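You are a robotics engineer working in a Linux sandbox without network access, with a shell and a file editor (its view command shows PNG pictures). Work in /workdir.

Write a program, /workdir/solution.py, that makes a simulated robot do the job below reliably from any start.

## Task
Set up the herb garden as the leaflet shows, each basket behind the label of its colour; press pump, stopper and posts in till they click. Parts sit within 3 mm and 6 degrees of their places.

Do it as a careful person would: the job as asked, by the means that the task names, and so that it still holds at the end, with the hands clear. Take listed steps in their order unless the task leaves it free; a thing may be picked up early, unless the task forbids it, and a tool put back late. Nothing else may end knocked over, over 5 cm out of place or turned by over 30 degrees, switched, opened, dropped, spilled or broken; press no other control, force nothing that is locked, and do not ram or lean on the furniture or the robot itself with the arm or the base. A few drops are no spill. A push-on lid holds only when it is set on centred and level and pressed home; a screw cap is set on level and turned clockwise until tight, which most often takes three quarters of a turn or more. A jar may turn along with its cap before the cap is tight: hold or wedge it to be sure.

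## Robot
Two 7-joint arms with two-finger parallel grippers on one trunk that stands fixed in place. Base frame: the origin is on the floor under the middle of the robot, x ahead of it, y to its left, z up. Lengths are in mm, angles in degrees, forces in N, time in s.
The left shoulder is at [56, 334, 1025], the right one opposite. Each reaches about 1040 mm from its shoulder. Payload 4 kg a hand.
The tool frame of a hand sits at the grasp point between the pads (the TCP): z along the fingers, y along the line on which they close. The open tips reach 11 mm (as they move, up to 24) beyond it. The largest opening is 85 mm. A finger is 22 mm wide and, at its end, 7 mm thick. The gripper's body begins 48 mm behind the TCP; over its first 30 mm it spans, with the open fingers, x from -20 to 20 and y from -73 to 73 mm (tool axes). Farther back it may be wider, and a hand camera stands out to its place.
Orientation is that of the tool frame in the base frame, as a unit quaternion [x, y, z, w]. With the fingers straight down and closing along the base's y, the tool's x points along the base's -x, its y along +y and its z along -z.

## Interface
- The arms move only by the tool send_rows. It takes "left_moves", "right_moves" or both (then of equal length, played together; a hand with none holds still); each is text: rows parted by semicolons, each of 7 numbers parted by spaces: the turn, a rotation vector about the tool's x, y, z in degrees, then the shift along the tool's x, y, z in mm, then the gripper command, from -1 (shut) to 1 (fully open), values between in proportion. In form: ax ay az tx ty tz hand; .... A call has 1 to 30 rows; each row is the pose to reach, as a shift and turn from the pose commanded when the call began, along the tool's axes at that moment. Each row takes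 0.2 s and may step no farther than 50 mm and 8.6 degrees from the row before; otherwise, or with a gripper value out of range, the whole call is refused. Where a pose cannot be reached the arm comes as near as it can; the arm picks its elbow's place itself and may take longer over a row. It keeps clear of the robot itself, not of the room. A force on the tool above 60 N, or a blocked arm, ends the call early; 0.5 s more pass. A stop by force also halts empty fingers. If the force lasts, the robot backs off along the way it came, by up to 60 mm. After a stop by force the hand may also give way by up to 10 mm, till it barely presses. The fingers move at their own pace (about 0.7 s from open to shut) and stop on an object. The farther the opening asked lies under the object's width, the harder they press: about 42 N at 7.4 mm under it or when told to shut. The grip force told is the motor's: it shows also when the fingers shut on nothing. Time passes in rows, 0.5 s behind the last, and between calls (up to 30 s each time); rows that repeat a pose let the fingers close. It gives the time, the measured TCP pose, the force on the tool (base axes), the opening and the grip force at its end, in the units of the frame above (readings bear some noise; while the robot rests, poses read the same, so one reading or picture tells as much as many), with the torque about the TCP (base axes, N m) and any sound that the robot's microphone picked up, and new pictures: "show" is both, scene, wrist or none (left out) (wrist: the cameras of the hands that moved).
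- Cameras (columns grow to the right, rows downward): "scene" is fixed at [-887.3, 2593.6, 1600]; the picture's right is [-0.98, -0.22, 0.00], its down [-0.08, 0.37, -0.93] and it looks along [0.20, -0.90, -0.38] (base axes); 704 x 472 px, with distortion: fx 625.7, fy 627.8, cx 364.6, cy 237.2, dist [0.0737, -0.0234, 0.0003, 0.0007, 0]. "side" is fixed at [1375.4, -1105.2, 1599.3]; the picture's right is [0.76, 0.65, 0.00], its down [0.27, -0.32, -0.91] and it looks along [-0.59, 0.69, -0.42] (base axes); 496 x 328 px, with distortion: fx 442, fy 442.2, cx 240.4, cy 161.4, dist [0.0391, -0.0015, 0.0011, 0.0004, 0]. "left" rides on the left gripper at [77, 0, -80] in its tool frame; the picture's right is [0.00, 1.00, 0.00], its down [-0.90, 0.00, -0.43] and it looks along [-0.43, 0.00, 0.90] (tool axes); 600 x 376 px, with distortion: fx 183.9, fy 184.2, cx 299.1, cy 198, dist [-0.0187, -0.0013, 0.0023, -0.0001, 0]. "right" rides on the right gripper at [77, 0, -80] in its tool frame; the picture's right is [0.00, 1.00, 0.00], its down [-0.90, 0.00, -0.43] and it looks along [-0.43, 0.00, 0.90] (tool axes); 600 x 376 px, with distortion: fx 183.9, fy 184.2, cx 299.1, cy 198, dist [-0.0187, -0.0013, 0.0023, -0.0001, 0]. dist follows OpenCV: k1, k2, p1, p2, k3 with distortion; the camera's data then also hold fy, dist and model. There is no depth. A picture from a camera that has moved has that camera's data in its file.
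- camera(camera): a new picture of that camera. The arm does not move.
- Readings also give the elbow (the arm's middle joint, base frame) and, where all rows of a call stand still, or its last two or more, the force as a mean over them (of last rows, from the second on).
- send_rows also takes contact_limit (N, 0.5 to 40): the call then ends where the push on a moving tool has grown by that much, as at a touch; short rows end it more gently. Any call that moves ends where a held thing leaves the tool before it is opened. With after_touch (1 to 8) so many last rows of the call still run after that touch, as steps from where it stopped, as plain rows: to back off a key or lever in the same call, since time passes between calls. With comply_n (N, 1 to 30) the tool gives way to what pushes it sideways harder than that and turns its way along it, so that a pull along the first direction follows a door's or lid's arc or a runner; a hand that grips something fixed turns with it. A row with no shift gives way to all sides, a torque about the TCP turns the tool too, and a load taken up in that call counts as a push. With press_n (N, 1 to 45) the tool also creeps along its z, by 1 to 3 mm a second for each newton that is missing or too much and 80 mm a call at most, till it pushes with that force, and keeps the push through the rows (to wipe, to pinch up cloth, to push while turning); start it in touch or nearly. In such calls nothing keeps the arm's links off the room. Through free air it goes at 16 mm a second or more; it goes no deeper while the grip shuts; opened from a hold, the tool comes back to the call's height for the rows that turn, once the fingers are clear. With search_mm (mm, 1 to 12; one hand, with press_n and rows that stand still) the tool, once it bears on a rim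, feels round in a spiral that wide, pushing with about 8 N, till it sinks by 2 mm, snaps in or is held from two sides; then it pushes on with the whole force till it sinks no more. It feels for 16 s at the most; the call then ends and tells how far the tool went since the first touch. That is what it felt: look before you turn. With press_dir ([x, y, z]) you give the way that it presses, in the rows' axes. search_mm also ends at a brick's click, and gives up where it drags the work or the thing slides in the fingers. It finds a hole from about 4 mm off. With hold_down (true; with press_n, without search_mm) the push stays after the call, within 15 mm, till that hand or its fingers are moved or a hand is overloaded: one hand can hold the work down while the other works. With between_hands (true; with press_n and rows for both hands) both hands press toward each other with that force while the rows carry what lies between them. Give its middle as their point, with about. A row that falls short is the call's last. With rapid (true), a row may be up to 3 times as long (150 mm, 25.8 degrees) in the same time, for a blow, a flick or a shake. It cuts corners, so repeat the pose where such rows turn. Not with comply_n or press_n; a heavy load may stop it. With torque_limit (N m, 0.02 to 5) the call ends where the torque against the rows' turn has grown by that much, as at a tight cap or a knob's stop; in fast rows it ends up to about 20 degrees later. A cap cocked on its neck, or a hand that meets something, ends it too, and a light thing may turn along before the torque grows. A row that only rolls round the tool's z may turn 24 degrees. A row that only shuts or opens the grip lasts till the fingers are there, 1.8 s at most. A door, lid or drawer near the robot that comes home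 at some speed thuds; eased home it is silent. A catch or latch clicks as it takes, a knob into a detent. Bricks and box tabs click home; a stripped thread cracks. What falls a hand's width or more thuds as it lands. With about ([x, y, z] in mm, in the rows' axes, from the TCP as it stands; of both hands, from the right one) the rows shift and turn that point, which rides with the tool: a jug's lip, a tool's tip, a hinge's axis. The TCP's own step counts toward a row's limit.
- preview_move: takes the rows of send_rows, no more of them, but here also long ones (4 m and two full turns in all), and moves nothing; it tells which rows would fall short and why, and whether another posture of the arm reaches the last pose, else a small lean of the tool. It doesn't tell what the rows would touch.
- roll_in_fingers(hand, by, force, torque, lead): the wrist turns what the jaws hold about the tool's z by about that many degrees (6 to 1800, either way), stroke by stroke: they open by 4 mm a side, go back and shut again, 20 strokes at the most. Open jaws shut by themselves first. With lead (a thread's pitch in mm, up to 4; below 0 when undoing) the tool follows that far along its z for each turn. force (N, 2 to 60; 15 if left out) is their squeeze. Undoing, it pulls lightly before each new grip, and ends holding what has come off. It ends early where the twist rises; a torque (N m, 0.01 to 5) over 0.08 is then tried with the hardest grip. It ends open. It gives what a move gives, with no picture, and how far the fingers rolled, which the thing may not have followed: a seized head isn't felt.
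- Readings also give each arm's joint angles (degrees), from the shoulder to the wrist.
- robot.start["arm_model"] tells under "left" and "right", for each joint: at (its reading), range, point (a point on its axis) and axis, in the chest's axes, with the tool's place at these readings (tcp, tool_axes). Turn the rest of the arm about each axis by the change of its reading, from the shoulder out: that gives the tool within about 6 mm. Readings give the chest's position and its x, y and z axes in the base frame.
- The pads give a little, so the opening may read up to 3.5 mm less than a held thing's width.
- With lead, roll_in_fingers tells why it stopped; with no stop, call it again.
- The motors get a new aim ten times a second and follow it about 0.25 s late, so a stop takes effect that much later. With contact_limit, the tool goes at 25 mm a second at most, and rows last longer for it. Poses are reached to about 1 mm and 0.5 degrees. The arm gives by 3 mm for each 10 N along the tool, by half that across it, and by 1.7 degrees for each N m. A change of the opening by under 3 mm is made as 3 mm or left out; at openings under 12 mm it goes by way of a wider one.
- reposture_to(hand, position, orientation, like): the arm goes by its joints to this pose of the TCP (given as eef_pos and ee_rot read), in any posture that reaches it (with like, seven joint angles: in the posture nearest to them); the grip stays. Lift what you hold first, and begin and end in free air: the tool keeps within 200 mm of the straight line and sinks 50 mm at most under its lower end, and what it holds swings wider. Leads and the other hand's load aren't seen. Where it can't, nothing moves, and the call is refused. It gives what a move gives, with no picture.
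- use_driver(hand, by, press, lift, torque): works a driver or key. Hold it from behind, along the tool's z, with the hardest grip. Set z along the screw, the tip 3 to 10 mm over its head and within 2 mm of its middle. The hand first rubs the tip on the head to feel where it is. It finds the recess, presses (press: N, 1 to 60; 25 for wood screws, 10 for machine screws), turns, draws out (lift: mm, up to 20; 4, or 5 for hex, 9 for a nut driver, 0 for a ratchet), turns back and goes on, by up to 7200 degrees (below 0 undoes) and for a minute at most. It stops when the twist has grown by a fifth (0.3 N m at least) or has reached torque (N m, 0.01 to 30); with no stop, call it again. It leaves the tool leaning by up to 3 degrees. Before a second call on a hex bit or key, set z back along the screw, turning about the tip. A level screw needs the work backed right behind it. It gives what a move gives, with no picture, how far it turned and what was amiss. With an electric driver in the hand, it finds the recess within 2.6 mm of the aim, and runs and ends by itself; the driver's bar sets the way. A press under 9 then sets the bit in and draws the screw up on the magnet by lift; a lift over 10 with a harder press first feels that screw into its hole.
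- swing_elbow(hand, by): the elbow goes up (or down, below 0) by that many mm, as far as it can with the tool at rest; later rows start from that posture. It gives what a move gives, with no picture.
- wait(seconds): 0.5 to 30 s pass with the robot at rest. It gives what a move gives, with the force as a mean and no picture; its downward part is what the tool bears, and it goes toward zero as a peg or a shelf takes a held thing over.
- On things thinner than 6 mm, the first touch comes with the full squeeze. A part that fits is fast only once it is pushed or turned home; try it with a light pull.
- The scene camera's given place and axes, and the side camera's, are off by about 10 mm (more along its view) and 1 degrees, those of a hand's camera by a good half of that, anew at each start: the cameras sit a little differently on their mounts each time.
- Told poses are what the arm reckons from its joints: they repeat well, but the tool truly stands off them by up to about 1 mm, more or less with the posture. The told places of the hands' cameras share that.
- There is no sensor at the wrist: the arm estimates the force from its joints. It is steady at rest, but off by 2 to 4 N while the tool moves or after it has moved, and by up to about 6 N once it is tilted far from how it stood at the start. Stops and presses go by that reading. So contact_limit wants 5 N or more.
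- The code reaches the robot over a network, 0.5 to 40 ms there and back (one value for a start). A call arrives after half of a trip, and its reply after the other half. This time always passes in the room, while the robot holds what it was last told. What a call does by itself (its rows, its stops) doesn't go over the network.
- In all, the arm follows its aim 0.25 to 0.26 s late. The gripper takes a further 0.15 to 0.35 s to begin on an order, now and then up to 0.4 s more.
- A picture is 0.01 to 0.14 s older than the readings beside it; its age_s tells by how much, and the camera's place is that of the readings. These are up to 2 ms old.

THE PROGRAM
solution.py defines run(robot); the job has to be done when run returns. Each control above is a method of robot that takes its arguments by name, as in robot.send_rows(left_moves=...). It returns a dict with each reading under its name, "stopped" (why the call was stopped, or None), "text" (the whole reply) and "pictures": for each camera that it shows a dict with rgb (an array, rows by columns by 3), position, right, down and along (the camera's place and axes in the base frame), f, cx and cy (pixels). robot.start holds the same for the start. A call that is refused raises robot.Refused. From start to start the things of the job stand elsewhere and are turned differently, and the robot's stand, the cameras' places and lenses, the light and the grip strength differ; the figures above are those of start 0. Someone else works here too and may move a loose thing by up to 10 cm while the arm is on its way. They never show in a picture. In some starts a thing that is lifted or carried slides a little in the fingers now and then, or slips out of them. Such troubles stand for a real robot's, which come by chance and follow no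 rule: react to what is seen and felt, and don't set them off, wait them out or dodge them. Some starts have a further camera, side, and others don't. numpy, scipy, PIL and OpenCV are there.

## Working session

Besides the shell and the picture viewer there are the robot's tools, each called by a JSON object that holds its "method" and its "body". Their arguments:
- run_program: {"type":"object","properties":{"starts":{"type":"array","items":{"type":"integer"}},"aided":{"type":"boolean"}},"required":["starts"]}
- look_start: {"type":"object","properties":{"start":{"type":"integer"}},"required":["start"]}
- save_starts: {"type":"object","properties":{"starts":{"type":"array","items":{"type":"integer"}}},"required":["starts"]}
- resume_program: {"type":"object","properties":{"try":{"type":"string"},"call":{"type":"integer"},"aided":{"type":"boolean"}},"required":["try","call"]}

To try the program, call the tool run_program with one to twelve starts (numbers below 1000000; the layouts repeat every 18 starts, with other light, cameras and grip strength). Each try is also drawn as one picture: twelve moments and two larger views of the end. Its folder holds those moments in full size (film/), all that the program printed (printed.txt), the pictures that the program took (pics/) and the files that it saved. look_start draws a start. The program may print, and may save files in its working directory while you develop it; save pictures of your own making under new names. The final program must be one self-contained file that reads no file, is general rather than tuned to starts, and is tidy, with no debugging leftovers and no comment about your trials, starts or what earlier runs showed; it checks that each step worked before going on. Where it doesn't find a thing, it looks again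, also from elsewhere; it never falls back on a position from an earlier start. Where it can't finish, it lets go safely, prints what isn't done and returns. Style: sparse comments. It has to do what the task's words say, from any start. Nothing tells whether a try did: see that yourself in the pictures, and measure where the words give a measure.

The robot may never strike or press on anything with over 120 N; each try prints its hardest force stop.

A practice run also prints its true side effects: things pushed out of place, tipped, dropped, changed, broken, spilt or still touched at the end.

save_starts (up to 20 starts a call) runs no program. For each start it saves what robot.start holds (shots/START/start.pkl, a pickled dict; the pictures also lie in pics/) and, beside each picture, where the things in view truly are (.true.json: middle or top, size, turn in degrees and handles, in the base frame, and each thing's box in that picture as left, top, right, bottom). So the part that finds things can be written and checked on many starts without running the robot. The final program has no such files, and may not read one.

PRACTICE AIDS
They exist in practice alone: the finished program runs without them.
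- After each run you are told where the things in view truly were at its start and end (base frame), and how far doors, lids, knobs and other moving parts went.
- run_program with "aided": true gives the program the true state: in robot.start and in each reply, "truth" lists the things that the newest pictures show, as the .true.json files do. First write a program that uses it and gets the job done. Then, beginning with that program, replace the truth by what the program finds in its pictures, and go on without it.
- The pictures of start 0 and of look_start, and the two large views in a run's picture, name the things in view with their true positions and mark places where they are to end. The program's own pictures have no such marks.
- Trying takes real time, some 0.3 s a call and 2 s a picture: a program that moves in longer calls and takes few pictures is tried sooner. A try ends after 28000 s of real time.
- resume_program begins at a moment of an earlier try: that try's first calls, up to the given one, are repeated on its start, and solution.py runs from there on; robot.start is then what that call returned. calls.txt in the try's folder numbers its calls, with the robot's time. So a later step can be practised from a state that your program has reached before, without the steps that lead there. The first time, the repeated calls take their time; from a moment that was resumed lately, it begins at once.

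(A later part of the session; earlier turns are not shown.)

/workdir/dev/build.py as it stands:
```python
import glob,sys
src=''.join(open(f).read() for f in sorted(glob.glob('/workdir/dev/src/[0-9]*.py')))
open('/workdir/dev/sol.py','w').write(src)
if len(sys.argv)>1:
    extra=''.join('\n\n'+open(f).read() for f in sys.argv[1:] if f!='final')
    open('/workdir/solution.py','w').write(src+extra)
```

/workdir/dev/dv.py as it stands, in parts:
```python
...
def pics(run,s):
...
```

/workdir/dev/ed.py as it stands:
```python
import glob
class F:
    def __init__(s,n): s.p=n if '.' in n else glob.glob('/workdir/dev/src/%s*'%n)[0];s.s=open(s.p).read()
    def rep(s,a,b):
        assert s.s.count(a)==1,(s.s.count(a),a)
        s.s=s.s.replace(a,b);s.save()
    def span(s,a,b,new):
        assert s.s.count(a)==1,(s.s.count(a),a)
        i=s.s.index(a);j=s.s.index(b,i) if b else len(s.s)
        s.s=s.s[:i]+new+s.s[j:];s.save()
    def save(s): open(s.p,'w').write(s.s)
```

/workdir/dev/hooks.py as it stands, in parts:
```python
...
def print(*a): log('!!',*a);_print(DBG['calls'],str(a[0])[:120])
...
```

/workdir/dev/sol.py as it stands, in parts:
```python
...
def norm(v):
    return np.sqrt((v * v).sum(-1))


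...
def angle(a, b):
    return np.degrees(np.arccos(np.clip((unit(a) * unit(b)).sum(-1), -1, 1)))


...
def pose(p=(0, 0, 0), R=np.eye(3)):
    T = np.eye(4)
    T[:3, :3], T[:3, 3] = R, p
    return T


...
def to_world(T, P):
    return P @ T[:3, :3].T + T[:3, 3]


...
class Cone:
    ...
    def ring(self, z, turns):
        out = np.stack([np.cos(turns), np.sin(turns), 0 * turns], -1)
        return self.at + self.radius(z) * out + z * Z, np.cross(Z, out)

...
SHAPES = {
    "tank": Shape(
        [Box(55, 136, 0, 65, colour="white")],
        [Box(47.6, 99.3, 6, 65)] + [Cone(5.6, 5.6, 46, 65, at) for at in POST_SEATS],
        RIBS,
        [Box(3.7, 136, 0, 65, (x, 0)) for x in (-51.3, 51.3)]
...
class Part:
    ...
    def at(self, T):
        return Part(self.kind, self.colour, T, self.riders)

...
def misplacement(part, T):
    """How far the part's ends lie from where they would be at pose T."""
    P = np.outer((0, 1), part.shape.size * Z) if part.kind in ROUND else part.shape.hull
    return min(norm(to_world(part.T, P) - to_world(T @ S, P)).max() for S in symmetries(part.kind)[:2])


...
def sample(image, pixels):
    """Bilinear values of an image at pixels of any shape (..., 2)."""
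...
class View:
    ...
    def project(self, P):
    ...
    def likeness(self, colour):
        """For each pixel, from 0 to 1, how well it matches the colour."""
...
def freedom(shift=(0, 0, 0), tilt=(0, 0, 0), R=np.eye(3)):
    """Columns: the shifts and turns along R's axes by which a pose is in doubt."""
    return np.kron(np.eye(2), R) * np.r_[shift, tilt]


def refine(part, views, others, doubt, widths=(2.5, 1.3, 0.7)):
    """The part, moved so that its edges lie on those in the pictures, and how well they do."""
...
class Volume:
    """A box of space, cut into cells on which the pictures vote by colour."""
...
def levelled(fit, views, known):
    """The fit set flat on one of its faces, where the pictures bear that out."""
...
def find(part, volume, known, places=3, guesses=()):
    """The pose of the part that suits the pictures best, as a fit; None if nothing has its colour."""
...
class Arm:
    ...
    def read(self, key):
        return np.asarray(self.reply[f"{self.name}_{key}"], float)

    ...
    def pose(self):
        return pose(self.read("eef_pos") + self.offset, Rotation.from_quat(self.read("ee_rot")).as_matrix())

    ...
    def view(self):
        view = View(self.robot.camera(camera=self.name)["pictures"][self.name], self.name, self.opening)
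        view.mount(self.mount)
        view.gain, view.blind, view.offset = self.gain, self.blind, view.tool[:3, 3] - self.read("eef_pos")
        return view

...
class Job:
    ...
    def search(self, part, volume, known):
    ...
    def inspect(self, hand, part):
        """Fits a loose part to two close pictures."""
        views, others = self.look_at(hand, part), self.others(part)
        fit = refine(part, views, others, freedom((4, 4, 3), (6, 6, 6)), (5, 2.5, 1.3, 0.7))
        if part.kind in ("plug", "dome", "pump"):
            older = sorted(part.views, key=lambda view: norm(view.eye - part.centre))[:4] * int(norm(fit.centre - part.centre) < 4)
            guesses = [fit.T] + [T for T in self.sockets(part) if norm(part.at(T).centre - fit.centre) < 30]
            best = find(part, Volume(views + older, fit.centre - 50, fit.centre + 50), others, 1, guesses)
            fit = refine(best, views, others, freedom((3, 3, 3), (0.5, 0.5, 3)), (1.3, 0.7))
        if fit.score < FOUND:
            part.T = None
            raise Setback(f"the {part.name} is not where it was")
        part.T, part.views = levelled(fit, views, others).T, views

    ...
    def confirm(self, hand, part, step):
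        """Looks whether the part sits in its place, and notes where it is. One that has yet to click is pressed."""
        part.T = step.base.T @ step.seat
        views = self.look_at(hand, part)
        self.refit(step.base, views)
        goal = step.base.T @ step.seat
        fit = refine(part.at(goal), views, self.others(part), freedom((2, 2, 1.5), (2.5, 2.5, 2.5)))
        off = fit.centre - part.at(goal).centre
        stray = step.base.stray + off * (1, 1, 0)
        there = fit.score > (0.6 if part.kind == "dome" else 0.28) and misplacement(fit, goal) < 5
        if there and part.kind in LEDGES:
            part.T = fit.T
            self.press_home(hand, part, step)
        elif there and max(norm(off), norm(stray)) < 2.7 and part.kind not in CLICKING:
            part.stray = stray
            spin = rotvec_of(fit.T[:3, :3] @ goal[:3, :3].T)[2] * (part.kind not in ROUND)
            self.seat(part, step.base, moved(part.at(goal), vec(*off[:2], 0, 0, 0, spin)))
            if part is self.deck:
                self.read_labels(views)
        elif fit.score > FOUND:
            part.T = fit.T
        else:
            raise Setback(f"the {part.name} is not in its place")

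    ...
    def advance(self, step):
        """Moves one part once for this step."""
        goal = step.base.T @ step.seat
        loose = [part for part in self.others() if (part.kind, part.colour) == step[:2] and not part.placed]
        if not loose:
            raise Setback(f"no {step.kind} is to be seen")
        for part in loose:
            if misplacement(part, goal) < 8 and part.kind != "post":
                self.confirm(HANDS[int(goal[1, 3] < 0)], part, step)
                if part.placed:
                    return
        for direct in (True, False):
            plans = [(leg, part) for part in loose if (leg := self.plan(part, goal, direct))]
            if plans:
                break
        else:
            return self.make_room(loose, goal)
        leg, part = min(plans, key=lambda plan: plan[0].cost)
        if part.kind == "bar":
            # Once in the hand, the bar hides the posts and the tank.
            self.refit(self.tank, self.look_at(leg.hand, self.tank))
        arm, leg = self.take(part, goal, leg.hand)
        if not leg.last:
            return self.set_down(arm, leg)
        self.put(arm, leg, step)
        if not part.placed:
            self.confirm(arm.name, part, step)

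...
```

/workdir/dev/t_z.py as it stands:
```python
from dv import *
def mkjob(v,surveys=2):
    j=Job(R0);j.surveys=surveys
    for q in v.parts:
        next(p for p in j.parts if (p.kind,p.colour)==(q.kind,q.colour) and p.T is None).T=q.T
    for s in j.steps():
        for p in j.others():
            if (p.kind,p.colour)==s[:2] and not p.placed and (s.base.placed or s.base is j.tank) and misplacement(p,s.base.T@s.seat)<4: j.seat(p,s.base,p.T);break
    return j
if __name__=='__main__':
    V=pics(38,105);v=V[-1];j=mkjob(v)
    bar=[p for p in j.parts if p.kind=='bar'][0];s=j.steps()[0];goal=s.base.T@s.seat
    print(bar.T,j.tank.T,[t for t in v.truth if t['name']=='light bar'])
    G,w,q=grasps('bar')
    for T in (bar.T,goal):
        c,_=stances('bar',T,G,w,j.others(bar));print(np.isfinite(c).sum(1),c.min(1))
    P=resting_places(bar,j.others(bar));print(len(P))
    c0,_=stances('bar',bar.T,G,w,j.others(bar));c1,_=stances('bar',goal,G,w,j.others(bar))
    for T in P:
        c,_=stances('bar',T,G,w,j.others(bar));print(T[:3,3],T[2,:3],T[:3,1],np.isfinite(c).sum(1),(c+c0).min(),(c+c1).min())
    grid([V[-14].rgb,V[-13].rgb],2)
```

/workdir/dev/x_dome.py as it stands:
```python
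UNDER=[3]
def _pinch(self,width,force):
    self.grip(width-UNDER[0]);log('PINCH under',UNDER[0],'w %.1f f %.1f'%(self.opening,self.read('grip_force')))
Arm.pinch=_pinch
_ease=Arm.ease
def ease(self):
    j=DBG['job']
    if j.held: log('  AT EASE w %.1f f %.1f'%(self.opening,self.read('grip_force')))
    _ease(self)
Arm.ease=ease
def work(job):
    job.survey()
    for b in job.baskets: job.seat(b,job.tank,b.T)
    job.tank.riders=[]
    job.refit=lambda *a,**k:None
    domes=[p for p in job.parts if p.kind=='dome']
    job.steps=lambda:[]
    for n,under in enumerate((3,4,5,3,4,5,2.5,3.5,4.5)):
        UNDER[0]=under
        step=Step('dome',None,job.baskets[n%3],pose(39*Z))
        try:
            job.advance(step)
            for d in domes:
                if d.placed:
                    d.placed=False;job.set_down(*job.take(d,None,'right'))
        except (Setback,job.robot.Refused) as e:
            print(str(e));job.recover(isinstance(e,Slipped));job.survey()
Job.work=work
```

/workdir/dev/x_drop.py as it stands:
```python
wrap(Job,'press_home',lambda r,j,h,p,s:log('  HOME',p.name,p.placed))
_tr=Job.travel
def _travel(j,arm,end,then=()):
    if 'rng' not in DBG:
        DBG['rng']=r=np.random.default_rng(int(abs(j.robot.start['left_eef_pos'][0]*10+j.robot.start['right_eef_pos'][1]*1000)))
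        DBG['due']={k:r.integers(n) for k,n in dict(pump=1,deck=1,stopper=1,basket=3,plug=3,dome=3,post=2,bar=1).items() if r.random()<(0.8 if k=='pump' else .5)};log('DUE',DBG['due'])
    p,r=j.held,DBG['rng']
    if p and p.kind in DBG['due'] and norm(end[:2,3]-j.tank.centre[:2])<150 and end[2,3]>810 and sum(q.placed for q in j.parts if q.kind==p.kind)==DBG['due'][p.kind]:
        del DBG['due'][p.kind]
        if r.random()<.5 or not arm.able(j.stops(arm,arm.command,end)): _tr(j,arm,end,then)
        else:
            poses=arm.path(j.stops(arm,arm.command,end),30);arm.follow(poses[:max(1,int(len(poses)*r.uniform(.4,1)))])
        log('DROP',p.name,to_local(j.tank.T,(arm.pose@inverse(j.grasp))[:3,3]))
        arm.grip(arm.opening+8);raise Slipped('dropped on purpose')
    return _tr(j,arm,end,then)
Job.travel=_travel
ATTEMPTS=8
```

{"method": "resume_program", "body": {"try": "038_start100", "call": 282, "aided": true}}

```text
start 100: the program ran to its end; ended at 559 s after 107 calls; force stops 0; side effects: none; picture: runs/046_start100/film.png
truly, at the start (base frame, mm): grow deck middle [740.0, 315.0, 746.0], turned -90.0 degrees; basil basket middle [765.0, -225.0, 756.0], turned -90.0 degrees; peat plug middle [822.0, -150.0, 743.0], turned 25.0 degrees; clear dome middle [581.0, 100.0, 747.0], turned -62.0 degrees; thyme basket middle [765.0, -297.0, 756.0], turned -90.0 degrees; peat plug middle [654.0, -195.0, 755.0], turned -177.0 degrees; clear dome middle [595.0, -245.0, 747.0], turned -90.0 degrees; dill basket middle [765.0, -153.0, 756.0], turned -90.0 degrees; peat plug middle [613.0, -413.0, 743.0], turned 168.0 degrees; clear dome middle [595.0, -325.0, 747.0], turned -90.0 degrees; light bar middle [570.0, 305.0, 740.0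], turned -90.0 degrees; water pump middle [648.0, 324.0, 745.0], turned 175.0 degrees; filler stopper middle [654.0, 371.0, 743.0], turned -177.0 degrees; lamp post middle [760.0, -363.0, 801.0], turned -90.0 degrees; lamp post middle [685.0, -363.0, 801.0], turned -90.0 degrees; garden board middle [670.0, 35.0, 735.0], turned -90.0 degrees
truly, at the end (base frame, mm): grow deck middle [754.0, 34.0, 804.0], turned -90.0 degrees; basil basket middle [765.0, -225.0, 756.0], turned -90.0 degrees; peat plug middle [822.0, -150.0, 743.0], turned 25.0 degrees; clear dome middle [581.0, 100.0, 747.0], turned -62.0 degrees; thyme basket middle [765.0, -297.0, 756.0], turned -90.0 degrees; peat plug middle [654.0, -195.0, 755.0], turned -177.0 degrees; clear dome middle [595.0, -245.0, 747.0], turned -90.0 degrees; dill basket middle [765.0, -153.0, 756.0], turned -90.0 degrees; peat plug middle [613.0, -413.0, 743.0], turned 168.0 degrees; clear dome middle [595.0, -325.0, 747.0], turned -90.0 degrees; light bar middle [570.0, 305.0, 740.0], turned -90.0 degrees; water pump middle [777.0, 35.0, 756.0], turned 90.0 degrees; filler stopper middle [784.0, -30.0, 807.0], turned 89.0 degrees; lamp post middle [760.0, -363.0, 801.0], turned -90.0 degrees; lamp post middle [685.0, -363.0, 801.0], turned -90.0 degrees
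107 Not done: green basket, purple basket, yellow basket, plug, plug, plug, dome, dome, dome, post, post, bar
```

```bash
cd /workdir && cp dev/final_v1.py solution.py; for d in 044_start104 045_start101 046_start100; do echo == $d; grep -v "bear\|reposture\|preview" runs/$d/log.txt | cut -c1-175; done
```

```text
== 044_start104
[52 p18 190s] stock [] [] steps left 15 
[60 p20 219s] INSPECT pump left [730.1  62.9 749.5] err[-0.9 -1.1 -1.5] tilt 90/90 yaw 35.2/35 pump 0.71/200
[67 p21 230s]    down left -0.5 xy [0.1 0.3] load [-0.5  1.6  1.2] w 64.3 
[69 p21 236s]   picked c19 tilt5 tw23 d702 ROUGH w 44.5/44.3 f 45.3 [ 16  72 -25  36  27  70 -31] pump 0.76/134
[72 p22 243s]   inhand [ 0.2 -0.1  0.2] [-0.  -0.6  0.1] 0.41  TRUE[ 1.5 -2.  -1.5] tilt 90/90
[72 p22 243s]   over tilt6 tw3 d591 [ 19  57 -30  72  32  53 -24]
[74 p22 248s]    down left 2.8 xy [ 0.1 -0.7] load [-1.6 -0.3  3.7] w 44.5 
[86 p24 285s] INSPECT pump right [578.2  -6.4 744.7] err[-1.8 -0.4 -0.3] tilt 90/90 yaw 4.8/4 pump 0.66/188
[93 p25 300s]    down left -0.6 xy [-0.3  0.1] load [-0.2  0.1  0.2] w 59.8 
[95 p25 304s]   picked c27 tilt60 tw-78 d514 last w 40.1/40.0 f 41.2 [-28  88 -64  91  14  20  85] pump 0.70/113
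[99 p26 319s]   inhand [-0.  0.  0.] [ 0.  -0.7 -0. ] 0.71  TRUE[-1.   0.8  0.2] tilt 0/0
[99 p26 319s]   over tilt-29 tw-156 d612 [  8  58 -36  68  63  46 118] tank 0.48/451 err[-1.2 -0.8  0.2] tilt 0/0 yaw -90.1/-90
[102 p26 328s]    down left 5.5 xy [ 0.4 -0.7] load [ 0.2 -0.1  3.1] w 40.1 STOP
[108 p26 340s]    stop None heard snap
[109 p26 345s]    eased True [ 1.  -1.1  3.1] [766.6  84.  772.9]
[115 p26 357s] !! Not done: deck, stopper, green basket, purple basket, yellow basket, plug, plug, plug, dome, dome, dome, post, post, bar
[115 p26 357s] end cpu 35 rss 384
== 045_start101
[54 p18 330s] stock [] ['OFF pump [737.9   5.  763.6] 10'] steps left 15 
[62 p20 372s] INSPECT pump left [739.9   0.1 754.4] err[-1.1  0.1 -0.6] tilt 150/149 yaw -232.8/-53 pump 0.67/177
[69 p21 388s]    down left 0.1 xy [ 0.2 -0.2] load [0.4 2.4 2.1] w 53.1 
[71 p21 393s]   picked c28 tilt-29 tw-29 d706 ROUGH w 36.3/43.7 f 50.0 [  9  75 -17  34 -14  66 -22] pump 0.60/137
[74 p22 401s]   inhand [-0.2 -1.4 -0.1] [-0.2 -0.7 -0.1] 0.29  TRUE[ 0.7  0.3 -1.5] tilt 142/150
[74 p22 401s]   over tilt-30 tw-23 d470 [-36  47 -22 100 -26  33  -2]
[77 p22 408s]    down left 4.8 xy [-0.3 -0. ] load [-0.5 -1.   1. ] w 36.3 STOP
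[86 p24 439s] INSPECT pump right [ 580.8 -367.7  748.6] err[-0.2  1.3 -0.4] tilt 149/149 yaw -252.5/-73 pump 0.52/203
[91 p25 464s]    down left -0.4 xy [ 0.1 -0.1] load [0.3 0.9 1.1] w 44.7 
[93 p25 468s]   picked c38 tilt-18 tw-60 d576 STAGE w 26.0/25.4 f 49.1 [-13  54   2  78 -20  60 -47] pump 0.48/91
[97 p26 481s]   inhand [-0. -0. -0.] [ 0.1 -0.2 -0. ] 0.68  TRUE[ 0.8 -0.6 -1.2] tilt 90/90
[97 p26 481s]   over tilt40 tw48 d441 [-15  56 -40 108  12  -1  45]
[99 p26 485s]    down left 2.6 xy [-0.5  0.5] load [-2.   0.7  4.5] w 26.0 
[111 p28 519s] INSPECT pump left [593.5 -62.8 751.3] err[-0.5  0.2 -0.7] tilt 90/90 yaw -65.2/2 pump 0.65/153
[116 p29 544s]    down left 0.1 xy [0.1 0.4] load [-0.1 -0.2  1. ] w 45.1 
[118 p29 548s]   picked c27 tilt-30 tw82 d668 STAGE w 26.0/25.4 f 47.1 [ 23  68   4  51 -36  70 -67] pump 0.70/135
[120 p29 551s]    stop stopped in row 5 (left hand): the held thing left the tool; the commanded pose is now the measured one heard None
[120 p29 551s] !! pump: it has left the fingers
[175 p45 625s] stock [] ['OFF dome [ 634.9 -503.4  740.3] 4'] steps left 15 
[181 p47 663s] INSPECT pump right [623.5 -91.4 744.1] err[ 0.5  0.6 -0.9] tilt 90/90 yaw -35.0/-34 pump 0.68/183
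[186 p48 689s]    down left -0.7 xy [-0.5 -0.3] load [-0.3 -0.3  0.8] w 60.9 
[188 p48 693s]   picked c33 tilt0 tw31 d617 STAGE w 39.9/40.0 f 44.6 [19 58 -8 68  8 54 28] pump 0.71/120
[192 p49 707s]   inhand [-0.2 -0.1 -0.2] [ 0.1  0.7 -0.1] 0.66  TRUE[ 0.9  0.2 -0.4] tilt 90/90
[192 p49 707s]   over tilt0 tw-116 d526 [ 16  49  33  91 -32  50 -91]
[195 p49 714s]    down left 4.1 xy [0.2 0.4] load [-1.4 -0.1  2.1] w 39.9 STOP
[204 p51 728s] INSPECT pump right [ 579.5 -363.4  744.8] err[ 0.5  1.6 -0.2] tilt 90/90 yaw -210.2/150 pump 0.70/175
[210 p52 739s]    down left 0.2 xy [0.6 0.3] load [-0.8  0.1  0.9] w 60.5 
[212 p52 743s]   picked c21 tilt-49 tw-88 d472 last w 39.9/40.0 f 41.9 [-48  61 -24 101 -53  37 -37] pump 0.66/140
[216 p53 758s]   inhand [-0.2 -0.1 -0.2] [-0. -0. -0.] 0.86  TRUE[ 0.2  0.1 -1.3] tilt 1/0
[216 p53 759s]   over tilt40 tw-27 d577 [ 44  54  30  79 -16  15 -19] tank 0.71/269 err[0.4 0.5 0.3] tilt 0/0 yaw -90.0/-90
[219 p53 767s]    down left 4.1 xy [ 0.2 -0.2] load [-3.  -0.6  5. ] w 39.9 
[222 p53 774s]    stop None heard snap
[223 p53 776s]    eased True [-1.4  0.6  1.4] [765.3 -64.8 769.3]
[228 p53 784s] !! Not done: deck, stopper, green basket, purple basket, yellow basket, plug, plug, plug, dome, dome, dome, post, post, bar
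[228 p53 784s] end cpu 112 rss 462
== 046_start100
[52 p18 409s] stock [] [] steps left 13 
[60 p20 463s] INSPECT stopper left [782.5 -26.4 805.2] err[ 1.5  0.6 -0.8] tilt 80/80 stopper 0.64/202
[65 p21 509s]    down left 1.5 xy [ 0.3 -1.1] load [0.3 0.1 3.5] w 27.7 
[67 p21 516s]   picked c28 tilt60 tw-28 d545 STAGE w 14.4/14.0 f 41.5 [ 13  60  -6  86  47 -30 -23] stopper 0.60/106
[70 p22 524s]   inhand [0.3 0.1 0.2] [ 0.  -0.2 -0. ] 0.50  TRUE[ 1.2  1.2 -0.9] tilt 30/30
[70 p22 524s]   over tilt15 tw-35 d660 [  8  76 -68  52  50  78  10]
[73 p22 531s]    down left 2.9 xy [-0.1  0.1] load [-3.2  1.5  5.7] w 14.4 
[85 p24 549s] INSPECT stopper right [581.  -47.  744.5] err[1.  0.  1.5] tilt 15/0 stopper 0.63/180
[90 p25 557s]    down left -0.4 xy [-0.5 -0.2] load [ 1.8 -0.9  0.1] w 33.9 
[92 p25 561s]   picked c12 tilt24 tw16 d473 last w 14.8/14.0 f 39.3 [ 25  46 -11 102  60  16 -38] stopper 0.67/89
[95 p26 567s]   inhand [-0.3 -0.  -0.2] [-0.  -0.3 -0. ] 0.49  TRUE[-1.3 -0.6 -0.1] tilt 9/0
[95 p26 568s]   over tilt30 tw-9 d633 [ 14  57 -23  62  40  38 -33] tank 0.65/375 deck 0.68/298 err[-0.   0.6  0.3] tilt 0/0 yaw -89.8/-90
[98 p26 577s]    down left 5.8 xy [ 0.7 -0.1] load [-2.7 -1.3  6.5] w 14.8 
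[101 p26 584s]    stop None heard snap
[102 p26 587s]    eased True [-1.3 -0.8  2.4] [780.1 -30.4 832.7]
[107 p26 596s] !! Not done: green basket, purple basket, yellow basket, plug, plug, plug, dome, dome, dome, post, post, bar
[107 p26 596s] end cpu 68 rss 328
```

```bash
cd /workdir/dev && cat > t_insp.py <<'EOF'
from dv import *
from t_z import mkjob
for run,s in [(46,100)]+[(40,s) for s in(216,217,219,220,221,222)]+[(39,s) for s in(200,207,212,213,214,215)]+[(36,s) for s in(42,46,53,55,68,72)]:
    V=pics(run,s)
    for i,v in enumerate(V):
        if v.tag=='pick' and V[i-1].tag=='look' and V[i-2].tag=='look':
            W=V[i-2:i];j=mkjob(W[0]);p=next(p for p in j.parts if p.kind=='stopper')
            now=[q for q in v.parts if q.kind=='stopper']
            if p.T is None or not now or np.allclose(now[0].T,p.T): continue
            others=j.others(p);t0=time.time()
            fit=refine(p,W,others,freedom((4,4,3),(6,6,6)),(5,2.5,1.3,.7));old=levelled(fit,W,others)
            older=sorted(V[:16],key=lambda view:norm(view.eye-p.centre))[:4]*int(run!=46)
            best=find(p,Volume(W+older,fit.centre-50,fit.centre+50),others,1,[fit.T])
            new=levelled(refine(best,W,others,freedom((3,3,3),(.5,.5,3)),(1.3,.7)),W,others)
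            print(run,s,i,'old tilt %.0f %.2f new tilt %.0f %.2f'%(angle(old.T[:3,2],Z),old.score,angle(new.T[:3,2],Z),new.score),new.centre-old.centre,'%.0fs'%(time.time()-t0),flush=True)
EOF
timeout 550 python -u t_insp.py
```

```text
46 100 20 old tilt 80 0.64 new tilt 81 0.63 [ 0.09 -0.02 -0.1 ] 1s
46 100 24 old tilt 15 0.63 new tilt 0 0.79 [-0.04 -0.41 -1.24] 1s
40 216 32 old tilt 0 0.76 new tilt 0 0.76 [-0.  0.  0.] 1s
40 217 49 old tilt 0 0.73 new tilt 0 0.74 [ 0.01 -0.    0.  ] 1s
40 219 28 old tilt 0 0.77 new tilt 0 0.77 [ 0.    0.   -0.01] 1s
40 220 32 old tilt 0 0.78 new tilt 0 0.78 [-0.   -0.   -0.01] 1s
40 221 28 old tilt 0 0.80 new tilt 0 0.80 [-0.01  0.    0.02] 1s
40 222 51 old tilt 0 0.77 new tilt 0 0.77 [ 0.    0.   -0.01] 1s
39 200 47 old tilt 0 0.80 new tilt 0 0.80 [-0.    0.    0.02] 1s
39 207 32 old tilt 0 0.77 new tilt 0 0.77 [-0.01 -0.01 -0.01] 1s
39 212 28 old tilt 0 0.77 new tilt 0 0.77 [-0.   -0.    0.01] 1s
39 213 32 old tilt 0 0.78 new tilt 0 0.78 [-0.  0.  0.] 1s
39 214 30 old tilt 0 0.75 new tilt 0 0.75 [-0.    0.01  0.  ] 1s
39 215 51 old tilt 0 0.72 new tilt 0 0.73 [-0.  0.  0.] 1s
36 42 32 old tilt 0 0.78 new tilt 0 0.78 [ 0. -0.  0.] 1s
36 46 32 old tilt 0 0.77 new tilt 0 0.77 [ 0.   -0.   -0.02] 1s
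36 53 32 old tilt 0 0.76 new tilt 0 0.76 [ 0. -0. -0.] 1s
36 55 51 old tilt 0 0.76 new tilt 0 0.77 [-0.    0.   -0.01] 1s
36 68 67 old tilt 0 0.74 new tilt 0 0.74 [ 0.01 -0.01 -0.01] 1s
36 68 107 old tilt 0 0.70 new tilt 0 0.70 [-0.01 -0.    0.01] 1s
36 72 32 old tilt 0 0.72 new tilt 0 0.72 [-0.    0.   -0.01] 1s
```

```bash
cd /workdir/dev && sed -e "s/W=V\[i-2:i\];j=mkjob(W\[0\]);p=next(p for p in j.parts if p.kind=='stopper')/W=V[i-2:i];j=mkjob(W[0]);ch=[q for q in v.parts if q.kind=='basket' and not any(o.kind=='basket' and np.allclose(o.T,q.T) for o in W[0].parts)]\n            if len(ch)!=1: continue\n            p=next(p for p in j.parts if p.colour==ch[0].colour)/" -e "s/now=\[q for q in v.parts if q.kind=='stopper'\]/now=ch/" -e "s/\[(46,100)\]+//" t_insp.py > t_insp2.py && timeout 550 python -u t_insp2.py | awk '{print}' | cut -c1-110 | python -c "
import sys,re,numpy as np
L=sys.stdin.read().strip().split('\n');print(len(L))
for l in L:
    d=np.array(list(map(float,re.search(r'\[(.*)\]',l)[1].split())));w=l.split()
    if np.abs(d).max()>.15 or w[5]!=w[9]: print(l)
"
```

```text
55
40 221 51 old tilt 0 0.70 new tilt 0 0.10 [ 22.69 -16.51  -0.67] 1s
```

```bash
cd /workdir/dev && python - <<'EOF'
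from ed import F
F('80').rep('if part.kind in ("plug", "dome", "pump"):','if part.kind in ("pump", "stopper", "plug", "dome"):')
x=F('x_dome.py')
x.span('UNDER=[3]','_ease=Arm.ease','')
x.rep('for n,under in enumerate((3,4,5,3,4,5,2.5,3.5,4.5)):\n        UNDER[0]=under\n','for n in range(6):\n')
EOF
python build.py hooks.py x_dome.py
```

```text
(no output)
```

{"method": "run_program", "body": {"starts": [0,10,13], "aided": true}}

```text
start 0: the program ran to its end; ended at 483 s after 336 calls; force stops 0; side effects: none; picture: runs/047_start0/film.png
truly, at the start (base frame, mm): grow deck middle [740.0, 415.0, 746.0], turned -90.0 degrees; basil basket middle [775.0, -112.0, 756.0], turned 5.0 degrees; peat plug middle [675.0, -82.0, 755.0], turned -13.0 degrees; clear dome middle [531.0, 56.0, 747.0], turned -124.0 degrees; thyme basket middle [765.0, -197.0, 756.0], turned -90.0 degrees; peat plug middle [850.0, -84.0, 743.0], turned -42.0 degrees; clear dome middle [640.0, -253.0, 747.0], turned -7.0 degrees; dill basket middle [765.0, -53.0, 756.0], turned -90.0 degrees; peat plug middle [685.0, -190.0, 755.0], turned -90.0 degrees; clear dome middle [639.0, -321.0, 735.0], turned 75.0 degrees; light bar middle [537.0, 251.0, 740.0], turned -81.0 degrees; water pump middle [639.0, 253.0, 745.0], turned 113.0 degrees; filler stopper middle [656.0, 460.0, 743.0], turned 152.0 degrees; lamp post middle [760.0, -263.0, 801.0], turned -90.0 degrees; lamp post middle [685.0, -263.0, 801.0], turned -90.0 degrees; garden board middle [670.0, 135.0, 735.0], turned -90.0 degrees
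truly, at the end (base frame, mm): grow deck middle [740.0, 415.0, 746.0], turned -90.0 degrees; basil basket middle [775.0, -112.0, 756.0], turned 4.0 degrees; peat plug middle [675.0, -82.0, 755.0], turned -13.0 degrees; clear dome middle [571.0, -6.0, 747.0], turned -17.0 degrees; thyme basket middle [765.0, -197.0, 756.0], turned -90.0 degrees; peat plug middle [850.0, -84.0, 743.0], turned -42.0 degrees; clear dome middle [640.0, -253.0, 747.0], turned -7.0 degrees; dill basket middle [765.0, -53.0, 756.0], turned -90.0 degrees; peat plug middle [685.0, -190.0, 755.0], turned -90.0 degrees; clear dome middle [639.0, -321.0, 735.0], turned 75.0 degrees; light bar middle [537.0, 251.0, 740.0], turned -81.0 degrees; water pump middle [639.0, 253.0, 745.0], turned 113.0 degrees; filler stopper middle [656.0, 460.0, 743.0], turned 152.0 degrees; lamp post middle [760.0, -263.0, 801.0], turned -90.0 degrees; lamp post middle [685.0, -263.0, 801.0], turned -90.0 degrees
336 The herb garden is set up.

start 10: the program ran to its end; ended at 576 s after 409 calls; force stops 0; side effects: none; picture: runs/047_start10/film.png
truly, at the start (base frame, mm): grow deck middle [740.0, 315.0, 746.0], turned -90.0 degrees; basil basket middle [765.0, -225.0, 756.0], turned -90.0 degrees; peat plug middle [822.0, -150.0, 743.0], turned 25.0 degrees; clear dome middle [581.0, 100.0, 747.0], turned -62.0 degrees; thyme basket middle [765.0, -297.0, 756.0], turned -90.0 degrees; peat plug middle [654.0, -195.0, 755.0], turned -177.0 degrees; clear dome middle [595.0, -245.0, 747.0], turned -90.0 degrees; dill basket middle [765.0, -153.0, 756.0], turned -90.0 degrees; peat plug middle [613.0, -413.0, 743.0], turned 168.0 degrees; clear dome middle [595.0, -325.0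, 747.0], turned -90.0 degrees; light bar middle [570.0, 305.0, 740.0], turned -90.0 degrees; water pump middle [648.0, 324.0, 745.0], turned 175.0 degrees; filler stopper middle [654.0, 371.0, 743.0], turned -177.0 degrees; lamp post middle [760.0, -363.0, 801.0], turned -90.0 degrees; lamp post middle [685.0, -363.0, 801.0], turned -90.0 degrees; garden board middle [670.0, 35.0, 735.0], turned -90.0 degrees
truly, at the end (base frame, mm): grow deck middle [740.0, 315.0, 746.0], turned -90.0 degrees; basil basket middle [567.0, -132.0, 750.0], turned -59.0 degrees; peat plug middle [822.0, -150.0, 743.0], turned 25.0 degrees; clear dome middle [640.0, 46.0, 747.0], turned -24.0 degrees; thyme basket middle [573.0, 5.0, 750.0], turned -52.0 degrees; peat plug middle [625.0, -199.0, 742.0], turned 157.0 degrees; clear dome middle [606.0, 29.0, 754.0], turned -56.0 degrees; dill basket middle [572.0, -266.0, 752.0], turned -96.0 degrees; peat plug middle [613.0, -413.0, 743.0], turned 168.0 degrees; clear dome middle [618.0, -267.0, 754.0], turned -84.0 degrees; light bar middle [570.0, 305.0, 740.0], turned -90.0 degrees; water pump middle [647.0, 324.0, 745.0], turned 175.0 degrees; filler stopper middle [654.0, 371.0, 743.0], turned -177.0 degrees; lamp post middle [760.0, -363.0, 801.0], turned -90.0 degrees; lamp post middle [685.0, -363.0, 801.0], turned -90.0 degrees
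166 the dome is not where it was
300 the dome is not in its place
409 The herb garden is set up.

start 13: the program ran to its end; ended at 551 s after 352 calls; force stops 0; side effects: none; picture: runs/047_start13/film.png
truly, at the start (base frame, mm): grow deck middle [740.0, 415.0, 746.0], turned -90.0 degrees; basil basket middle [765.0, -125.0, 756.0], turned -90.0 degrees; peat plug middle [859.0, -45.0, 743.0], turned 57.0 degrees; clear dome middle [567.0, 120.0, 747.0], turned -137.0 degrees; thyme basket middle [765.0, -197.0, 756.0], turned -90.0 degrees; peat plug middle [703.0, -105.0, 755.0], turned -66.0 degrees; clear dome middle [620.0, -142.0, 747.0], turned 148.0 degrees; dill basket middle [765.0, -53.0, 756.0], turned -90.0 degrees; peat plug middle [673.0, -319.0, 730.0], turned 1.0 degrees; clear dome middle [576.0, -236.0, 747.0], turned -34.0 degrees; light bar middle [566.0, 494.0, 740.0], turned 95.0 degrees; water pump middle [634.0, 367.0, 745.0], turned -85.0 degrees; filler stopper middle [590.0, 292.0, 743.0], turned -60.0 degrees; lamp post middle [760.0, -263.0, 801.0], turned -90.0 degrees; lamp post middle [685.0, -263.0, 801.0], turned -90.0 degrees; garden board middle [670.0, 135.0, 735.0], turned -90.0 degrees
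truly, at the end (base frame, mm): grow deck middle [740.0, 415.0, 746.0], turned -90.0 degrees; basil basket middle [592.0, -123.0, 751.0], turned -65.0 degrees; peat plug middle [859.0, -45.0, 743.0], turned 57.0 degrees; clear dome middle [607.0, 144.0, 747.0], turned 5.0 degrees; thyme basket middle [557.0, -18.0, 750.0], turned -54.0 degrees; peat plug middle [703.0, -105.0, 755.0], turned -66.0 degrees; clear dome middle [588.0, 3.0, 755.0], turned 107.0 degrees; dill basket middle [765.0, -53.0, 756.0], turned -90.0 degrees; peat plug middle [673.0, -319.0, 730.0], turned 1.0 degrees; clear dome middle [576.0, -236.0, 747.0], turned -34.0 degrees; light bar middle [566.0, 494.0, 740.0], turned 95.0 degrees; water pump middle [634.0, 367.0, 745.0], turned -85.0 degrees; filler stopper middle [590.0, 292.0, 743.0], turned -60.0 degrees; lamp post middle [760.0, -263.0, 801.0], turned -90.0 degrees; lamp post middle [685.0, -263.0, 801.0], turned -90.0 degrees
294 the dome cannot be taken
352 The herb garden is set up.
```

```bash
cd /workdir && cp dev/final_v1.py solution.py; for s in 0 10 13; do echo == $s; grep -v "inhand\|over tilt\|reposture\|stock\|preview" runs/047_start$s/log.txt | sed 's/^\[\([0-9]*\)[^]]*\] */\1 /' | cut -c1-130 | awk '/INSPECT/{printf "\n%s %s | ",$1,substr($0,index($0,"["),60);next} /picked/{printf "%s w%s f%s ",$4,$9,$11;next} /down left/{printf "[dn %s] ",$4;next} /AT EASE/{printf "E w%s f%s ",$5,$7;next} /CONFIRM/{printf "%s",substr($0,13,36);next} {printf "%s ",substr($0,1,60)}'; echo; done
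```

```text
== 0

62 [531.   56.7 746.1] err[-0.   0.7 -0.9] tilt 0/0 dome 0.61/2 | [dn -0.6] tilt19 w43.2/44.6 f6.0 [dn 1.1] E w43.2 f6.5 ome True [-0.  -0.8  0.6] mis 1.1 do
90 [ 775.  -111.3  786.2] err[0.  1.7 0.2] tilt 0/0 dome 0.75/1 | [dn -0.6] tilt30 w43.6/44.6 f7.1 [dn 1.6] E w43.6 f7.5 
112 [569.2  -4.3 746.9] err[ 0.2  0.7 -0.1] tilt 0/0 dome 0.55/1 | [dn -0.4] tilt9 w43.2/44.6 f8.0 [dn 1.3] E w43.2 f7.6 dome False [0.2 0.5 0.1] mis 1.5 dom
140 [ 765.5 -195.1  785.9] err[ 0.5  1.9 -0.1] tilt 0/0 dome 0.5 | [dn -0.6] tilt19 w43.2/44.6 f6.2 [dn 1.5] E w43.2 f6.3 dome True [ 0.2 -0.3 -0.2] mis 0.9 d
168 [765.4 -51.8 786.2] err[0.4 1.2 0.2] tilt 0/0 dome 0.70/190 | [dn -0.6] tilt30 w42.8/44.6 f7.0 [dn 1.9] E w42.8 f6.5 
190 [568.6  -4.8 746.9] err[ 0.6  0.2 -0.1] tilt 0/0 dome 0.56/1 | [dn 0.1] tilt19 w43.2/44.6 f5.4 [dn 1.6] E w42.8 f7.4 dome True [-0.1  0.5  0.4] mis 0.7 d
218 [ 775.2 -110.1  786.2] err[0.2 1.9 0.2] tilt 0/0 dome 0.73/1 | [dn 0.1] tilt30 w43.6/44.6 f5.8 [dn 1.9] E w43.2 f7.3 
240 [570.5  -5.4 747.1] err[0.5 0.6 0.1] tilt 0/0 dome 0.55/172 | [dn -0.3] tilt10 w43.6/44.6 f5.8 [dn 1.9] E w43.6 f5.5 dome True [ 0.3 -0.1  0.1] mis 0.9 d
268 [ 765.7 -195.6  785.8] err[ 0.7  1.4 -0.2] tilt 0/0 dome 0.5 | [dn -0.5] tilt30 w43.6/44.6 f7.1 [dn 1.9] E w43.6 f7.1 
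290 [569.2  -4.4 746.9] err[ 0.2  0.6 -0.1] tilt 0/0 dome 0.55/1 | [dn -0.6] tilt19 w43.2/44.6 f7.5 [dn 1.5] E w43.2 f7.8 dome True [ 0.2 -0.1 -0. ] mis 0.7 d
318 [765.5 -51.8 785.9] err[ 0.5  1.2 -0.1] tilt 0/0 dome 0.72/1 | [dn -0.3] tilt29 w43.2/44.6 f6.3 [dn 1.4] E w43.2 f5.9 336 !! The herb garden is set up. 336 end cpu 150 rss 358 
== 10

62 [581.9 101.6 747.8] err[0.9 1.6 0.8] tilt 0/0 dome 0.65/202 | [dn 0.5] tilt9 w43.6/44.6 f5.3 [dn 2.5] E w43.6 f5.9 ome True [-0.3  0.2  1.1] mis 1.3 do
90 [ 765.7 -223.2  786.9] err[0.7 1.8 0.9] tilt 0/0 dome 0.69/2 | [dn -1.0] tilt30 w44.8/44.6 f17.0 [dn 2.6] E w44.8 f16.9 
112 [572.1   0.1 747.4] err[1.1 1.1 0.4] tilt 0/0 dome 0.57/180 | [dn -0.5] tilt9 w43.6/44.6 f8.4 [dn 2.2] E w44.8 f16.3 dome True [ 1.  -0.4  1.2] mis 1.7 d
140 [ 767.4 -295.9  787.1] err[1.4 1.1 1.1] tilt 4/0 dome 0.60/2 | [dn -0.0] tilt30 w45.5/44.6 f18.4 [dn 0.3] E w45.5 f18.6 166 !! the dome is not where it was 
225 [ 596.  -243.8  747.8] err[1.  1.2 0.8] tilt 0/0 dome 0.55/1 | [dn -0.2] tilt9 w43.6/44.6 f4.6 [dn 2.4] E w43.6 f5.6 dome True [0.2 0.9 1. ] mis 1.5 dome
253 [ 766.2 -222.3  787. ] err[1.2 1.7 1. ] tilt 0/0 dome 0.70/2 | [dn 0.1] tilt30 w44.5/44.6 f13.6 [dn 0.9] E w43.9 f11.4 
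277 [625.  -86.9 747.3] err[1.  2.1 0.3] tilt 180/180 dome 0.52/ | [dn -0.8] tilt-39 w43.2/44.6 f7.7 [dn 1.0] E w43.2 f7.5 300 !! the dome is not in its place 
359 [ 596.3 -323.5  747.4] err[1.3 1.5 0.4] tilt 0/0 dome 0.52/1 | [dn -0.4] tilt9 w43.6/44.6 f5.7 [dn 0.9] E w44.5 f10.0 dome True [-0.2  0.2  0.3] mis 0.6 d
387 [ 765.8 -151.3  787.5] err[0.8 1.7 1.5] tilt 0/0 dome 0.76/2 | [dn -0.3] tilt29 w44.8/44.6 f11.8 [dn 1.1] E w43.6 f18.8 409 !! The herb garden is set up. 409 end cpu 169 rss 534 
== 13

62 [ 618.7 -142.5  747. ] err[-1.3 -0.5 -0. ] tilt 0/0 dome 0.6 | [dn -0.0] tilt19 w43.6/44.6 f5.7 [dn 1.7] E w43.6 f5.9 ome True [-0.4 -0.1  0.8] mis 1.0 do
90 [ 763.9 -126.2  786.5] err[-2.1 -1.2  0.5] tilt 0/0 dome 0.7 | [dn -0.2] tilt30 w43.6/44.6 f5.7 [dn 1.6] E w43.6 f5.8 
112 [568.8 -22.6 746.8] err[-1.2 -0.6 -0.2] tilt 0/0 dome 0.69/1 | [dn -0.4] tilt9 w43.2/44.6 f5.1 [dn 1.8] E w44.3 f8.0 dome True [-0.3  0.7  0.1] mis 1.5 d
140 [ 763.9 -197.6  785. ] err[-1.1 -0.6 -1. ] tilt 0/0 dome 0.6 | [dn 0.1] tilt30 w44.6/44.6 f14.8 [dn -8.6] E w43.2 f6.7 
165 [566.2 119.4 746.8] err[-0.8 -0.6 -0.2] tilt 0/0 dome 0.70/1 | [dn 0.1] tilt19 w43.6/44.6 f7.3 [dn 1.2] E w43.6 f7.6 dome True [-0.6 -0.3  0.8] mis 1.1 d
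193 [763.4 -54.2 786.4] err[-1.6 -1.2  0.4] tilt 0/0 dome 0.79/1 | [dn -0.4] tilt29 w43.6/44.6 f5.1 [dn -0.5] E w43.6 f5.2 
215 [ 586.4 -126.3  747.2] err[-1.6 -1.3  0.2] tilt 0/0 dome 0.6 | [dn 0.1] tilt19 w43.6/44.6 f6.8 [dn 1.9] E w44.3 f9.0 dome True [-1.2 -0.4  0.4] mis 1.4 d
243 [ 763.2 -126.3  786. ] err[-1.8 -0.3  0. ] tilt 0/0 dome 0.7 | [dn -0.1] tilt30 w44.3/44.6 f7.8 [dn 4.1] E w43.6 f18.4 
270 [651.9 -89.3 751.2] err[0.9 0.7 4.2] tilt 117/180 dome 0.49/ | [dn -0.4] tilt-17 w45.7/44.6 f14.1 [dn 2.2] E w45.7 f13.9 
294 [606.7 142.8 746.7] err[-0.3 -1.2 -0.3] tilt 180/180 dome 0. | 294 !! the dome cannot be taken 352 !! The herb garden is set up. 352 end cpu 195 rss 458 
```

```bash
cd /workdir; grep -h "CONFIRM" runs/03[3569]_start*/log.txt runs/040_start*/log.txt | python -c "
import sys,re,numpy as np,collections
D=collections.defaultdict(list)
for l in sys.stdin:
    m=re.search(r'CONFIRM (?:\w+ )?(\w+) (True|False) \[(.*?)\] mis (\S+) \w+ (\S+)/',l)
    if m:
        D[m[1]].append(float(m[5]))
        if m[2]=='False': print(l[:130].strip())
for k,v in D.items(): print(k,len(v),np.sort(v)[:8])
"; cd dev; python - <<'EOF'
from ed import F
j=F('80')
j.rep('''        for part in loose:
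            if misplacement(part, goal) < 8''','''        # One that lies at the seat would be in the way of any other.
        loose = [part for part in loose if norm(part.centre - part.at(goal).centre) < part.shape.radius + 20] or loose
        for part in loose:
            if misplacement(part, goal) < 8''')
EOF
python -c "
from dv import *
print({k:round(s.radius) for k,s in SHAPES.items()})"
```

```text
[572 p103 1352s]   CONFIRM bar False [ 3.1 -0.2 -0.2] mis 4.5 bar 0.81/1374 err[-1.1  1.4 -0.6] tilt 1/0 yaw -90.1/90
[465 p115 1022s]   CONFIRM deck False [-6.   0.   3.5] mis 10.0 deck 0.61/1042 err[-1.  -0.6 -1.1] tilt 4/4 yaw -90.2/-90
[635 p110 1826s]   CONFIRM bar False [-2.8  1.3 -0.3] mis 6.9 bar 0.76/1383 err[ 0.2  0.9 -0.4] tilt 1/0 yaw -89.8/-90
deck 31 [0.59 0.6  0.6  0.61 0.61 0.61 0.61 0.62]
basket 87 [0.58 0.58 0.58 0.59 0.6  0.6  0.6  0.6 ]
plug 87 [0.3  0.31 0.32 0.32 0.33 0.33 0.34 0.34]
dome 87 [0.73 0.75 0.76 0.76 0.77 0.77 0.78 0.78]
bar 30 [0.69 0.7  0.74 0.76 0.76 0.79 0.8  0.81]
pump 2 [0.59 0.71]
{'tank': 150, 'pump': 30, 'deck': 117, 'stopper': 15, 'basket': 30, 'plug': 26, 'dome': 27, 'post': 69, 'bar': 137, 'board': 452}
```

```bash
cd /workdir/dev && cat > t_plug.py <<'EOF'
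from dv import *
from t_z import mkjob
out=[]
for d in sorted(glob.glob('/workdir/runs/03[3569]_start*/pics.pkl')+glob.glob('/workdir/runs/040_start*/pics.pkl')):
    run,s=map(int,re.search(r'(\d+)_start(\d+)',d).groups())
    try: V=pics(run,s)
    except Exception as e: continue
    row={'plug':[],'basket':[]}
    for i,v in enumerate(V[:-3]):
        if v.tag=='aim_over' and v.held and v.held.kind in row and V[i+1].tag==V[i+2].tag=='look':
            W=V[i+1:i+3];j=mkjob(W[0])
            b=min([p for p in j.baskets if p.T is not None],key=lambda p:norm((p.centre-v.held.centre)[:2]))
            if norm((b.centre-v.held.centre)[:2])>6 or b.T[2,3]<755: continue
            p=Part('plug',None,b.T@pose(4*Z));others=[o for o in j.others() if not(o.kind=='plug' and norm(o.centre-p.centre)<10)]
            f=refine(p,W,others,freedom((2,2,1.5),(2.5,2.5,2.5)))
            P=to_world(f.T,Cone(7,7,0,46.6).ring(46.6,np.arange(12)/2)[0])
            br=np.mean([sample(w.likeness('brown'),w.project(P)).mean() for w in W])
            row[v.held.kind].append('%.2f/%.2f'%(f.score,br)+('!' if misplacement(f,p.T)>=5 else ''))
    print(run,s,'plug',*row['plug'],'| empty',*row['basket'],flush=True)
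EOF
timeout 570 python -u t_plug.py
```

```text
33 23 plug 0.52/1.00 0.54/1.00 0.49/1.00 | empty 0.06/0.00 0.07/0.00 0.08/0.15
33 27 plug 0.46/1.00 0.48/1.00 0.33/1.00 | empty 0.06/0.00 0.05/0.00 0.06/0.20
33 28 plug 0.47/0.97 0.53/0.99 0.44/0.96 | empty 0.07/0.00 0.06/0.00 0.13/0.25
33 34 plug 0.53/0.99 0.57/0.99 0.47/1.00 | empty 0.06/0.00 0.06/0.00 0.10/0.08
33 47 plug 0.56/0.99 0.49/0.99 0.41/0.99 | empty 0.06/0.00 0.08/0.00 0.12/0.28
33 74 plug | empty
35 22 plug 0.49/1.00 0.50/0.99 0.43/0.95 | empty 0.06/0.00 0.06/0.00 0.10/0.10
35 25 plug 0.59/1.00 0.50/1.00 0.49/1.00 | empty 0.06/0.00 0.06/0.00 0.10/0.25
35 32 plug 0.54/1.00 0.54/0.99 0.47/1.00 | empty 0.06/0.00 0.07/0.00 0.07/0.08
35 38 plug 0.49/0.97 0.43/0.95 0.43/0.95 | empty 0.07/0.00 0.06/0.00 0.08/0.14
35 53 plug 0.49/0.98 0.43/0.99 0.32/0.99 | empty 0.05/0.00 0.06/0.00 0.10/0.25
35 74 plug 0.53/1.00 0.59/1.00 0.38/0.97 | empty 0.07/0.00 0.07/0.00 0.08/0.05
36 42 plug 0.43/0.94 0.46/0.87 0.43/0.98 | empty 0.07/0.00 0.06/0.00 0.08/0.17
36 46 plug 0.54/1.00 0.44/1.00 0.33/1.00 | empty 0.06/0.00 0.06/0.00 0.07/0.16
36 53 plug 0.52/0.99 0.42/0.99 0.32/0.99 | empty 0.05/0.00 0.06/0.00 0.10/0.23
36 55 plug 0.55/1.00 0.54/0.98 0.39/0.99 | empty 0.06/0.00 0.05/0.00 0.07/0.08
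36 68 plug 0.47/0.98 0.51/1.00 0.37/1.00 | empty 0.06/0.00 0.05/0.00 0.07/0.04
36 72 plug 0.57/1.00 0.52/1.00 0.44/1.00 | empty 0.07/0.00 0.06/0.00 0.12/0.23
39 200 plug 0.56/1.00 0.51/1.00 0.45/0.99 | empty 0.06/0.00 0.06/0.00 0.09/0.09
39 207 plug 0.49/1.00 0.46/1.00 0.30/1.00 | empty 0.05/0.00 0.05/0.00 0.07/0.16
39 212 plug 0.58/1.00 0.53/1.00 0.39/1.00 | empty 0.06/0.00 0.06/0.00 0.09/0.19
39 213 plug 0.44/0.97 0.49/0.99 0.37/0.98 | empty 0.06/0.00 0.07/0.00 0.07/0.11
39 214 plug 0.52/1.00 0.42/0.87 0.32/0.96 | empty 0.06/0.00 0.07/0.00 0.08/0.10
39 215 plug 0.43/0.90 0.47/0.99 0.32/0.97 | empty 0.06/0.00 0.06/0.00 0.07/0.07
40 216 plug 0.56/1.00 0.59/1.00 0.49/0.96 | empty 0.07/0.00 0.06/0.00 0.09/0.09
40 217 plug 0.41/0.87 0.55/0.94 0.44/0.88 | empty 0.06/0.00 0.07/0.00 0.10/0.04
40 219 plug 0.45/1.00 0.54/1.00 0.35/1.00 | empty 0.06/0.00 0.06/0.00 0.08/0.14
40 220 plug 0.48/1.00 0.53/0.99 0.41/0.91 | empty 0.06/0.00 0.07/0.00 0.10/0.11
40 221 plug 0.50/1.00 0.49/1.00 0.38/1.00 | empty 0.06/0.00 0.04/0.00 0.09/0.18
40 222 plug 0.48/1.00 0.53/1.00 0.40/0.97 | empty 0.06/0.00 0.05/0.00 0.08/0.06
```

```bash
cd /workdir/dev && python - <<'EOF'
from ed import F
j=F('80')
j.rep('there = fit.score > (0.6 if part.kind == "dome" else 0.28) and','there = fit.score > {"dome": 0.6, "plug": 0.21}.get(part.kind, 0.28) and')
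F('x_drop.py').rep('ATTEMPTS=8','ATTEMPTS=12')
EOF
python build.py hooks.py x_drop.py
```

```text
(no output)
```

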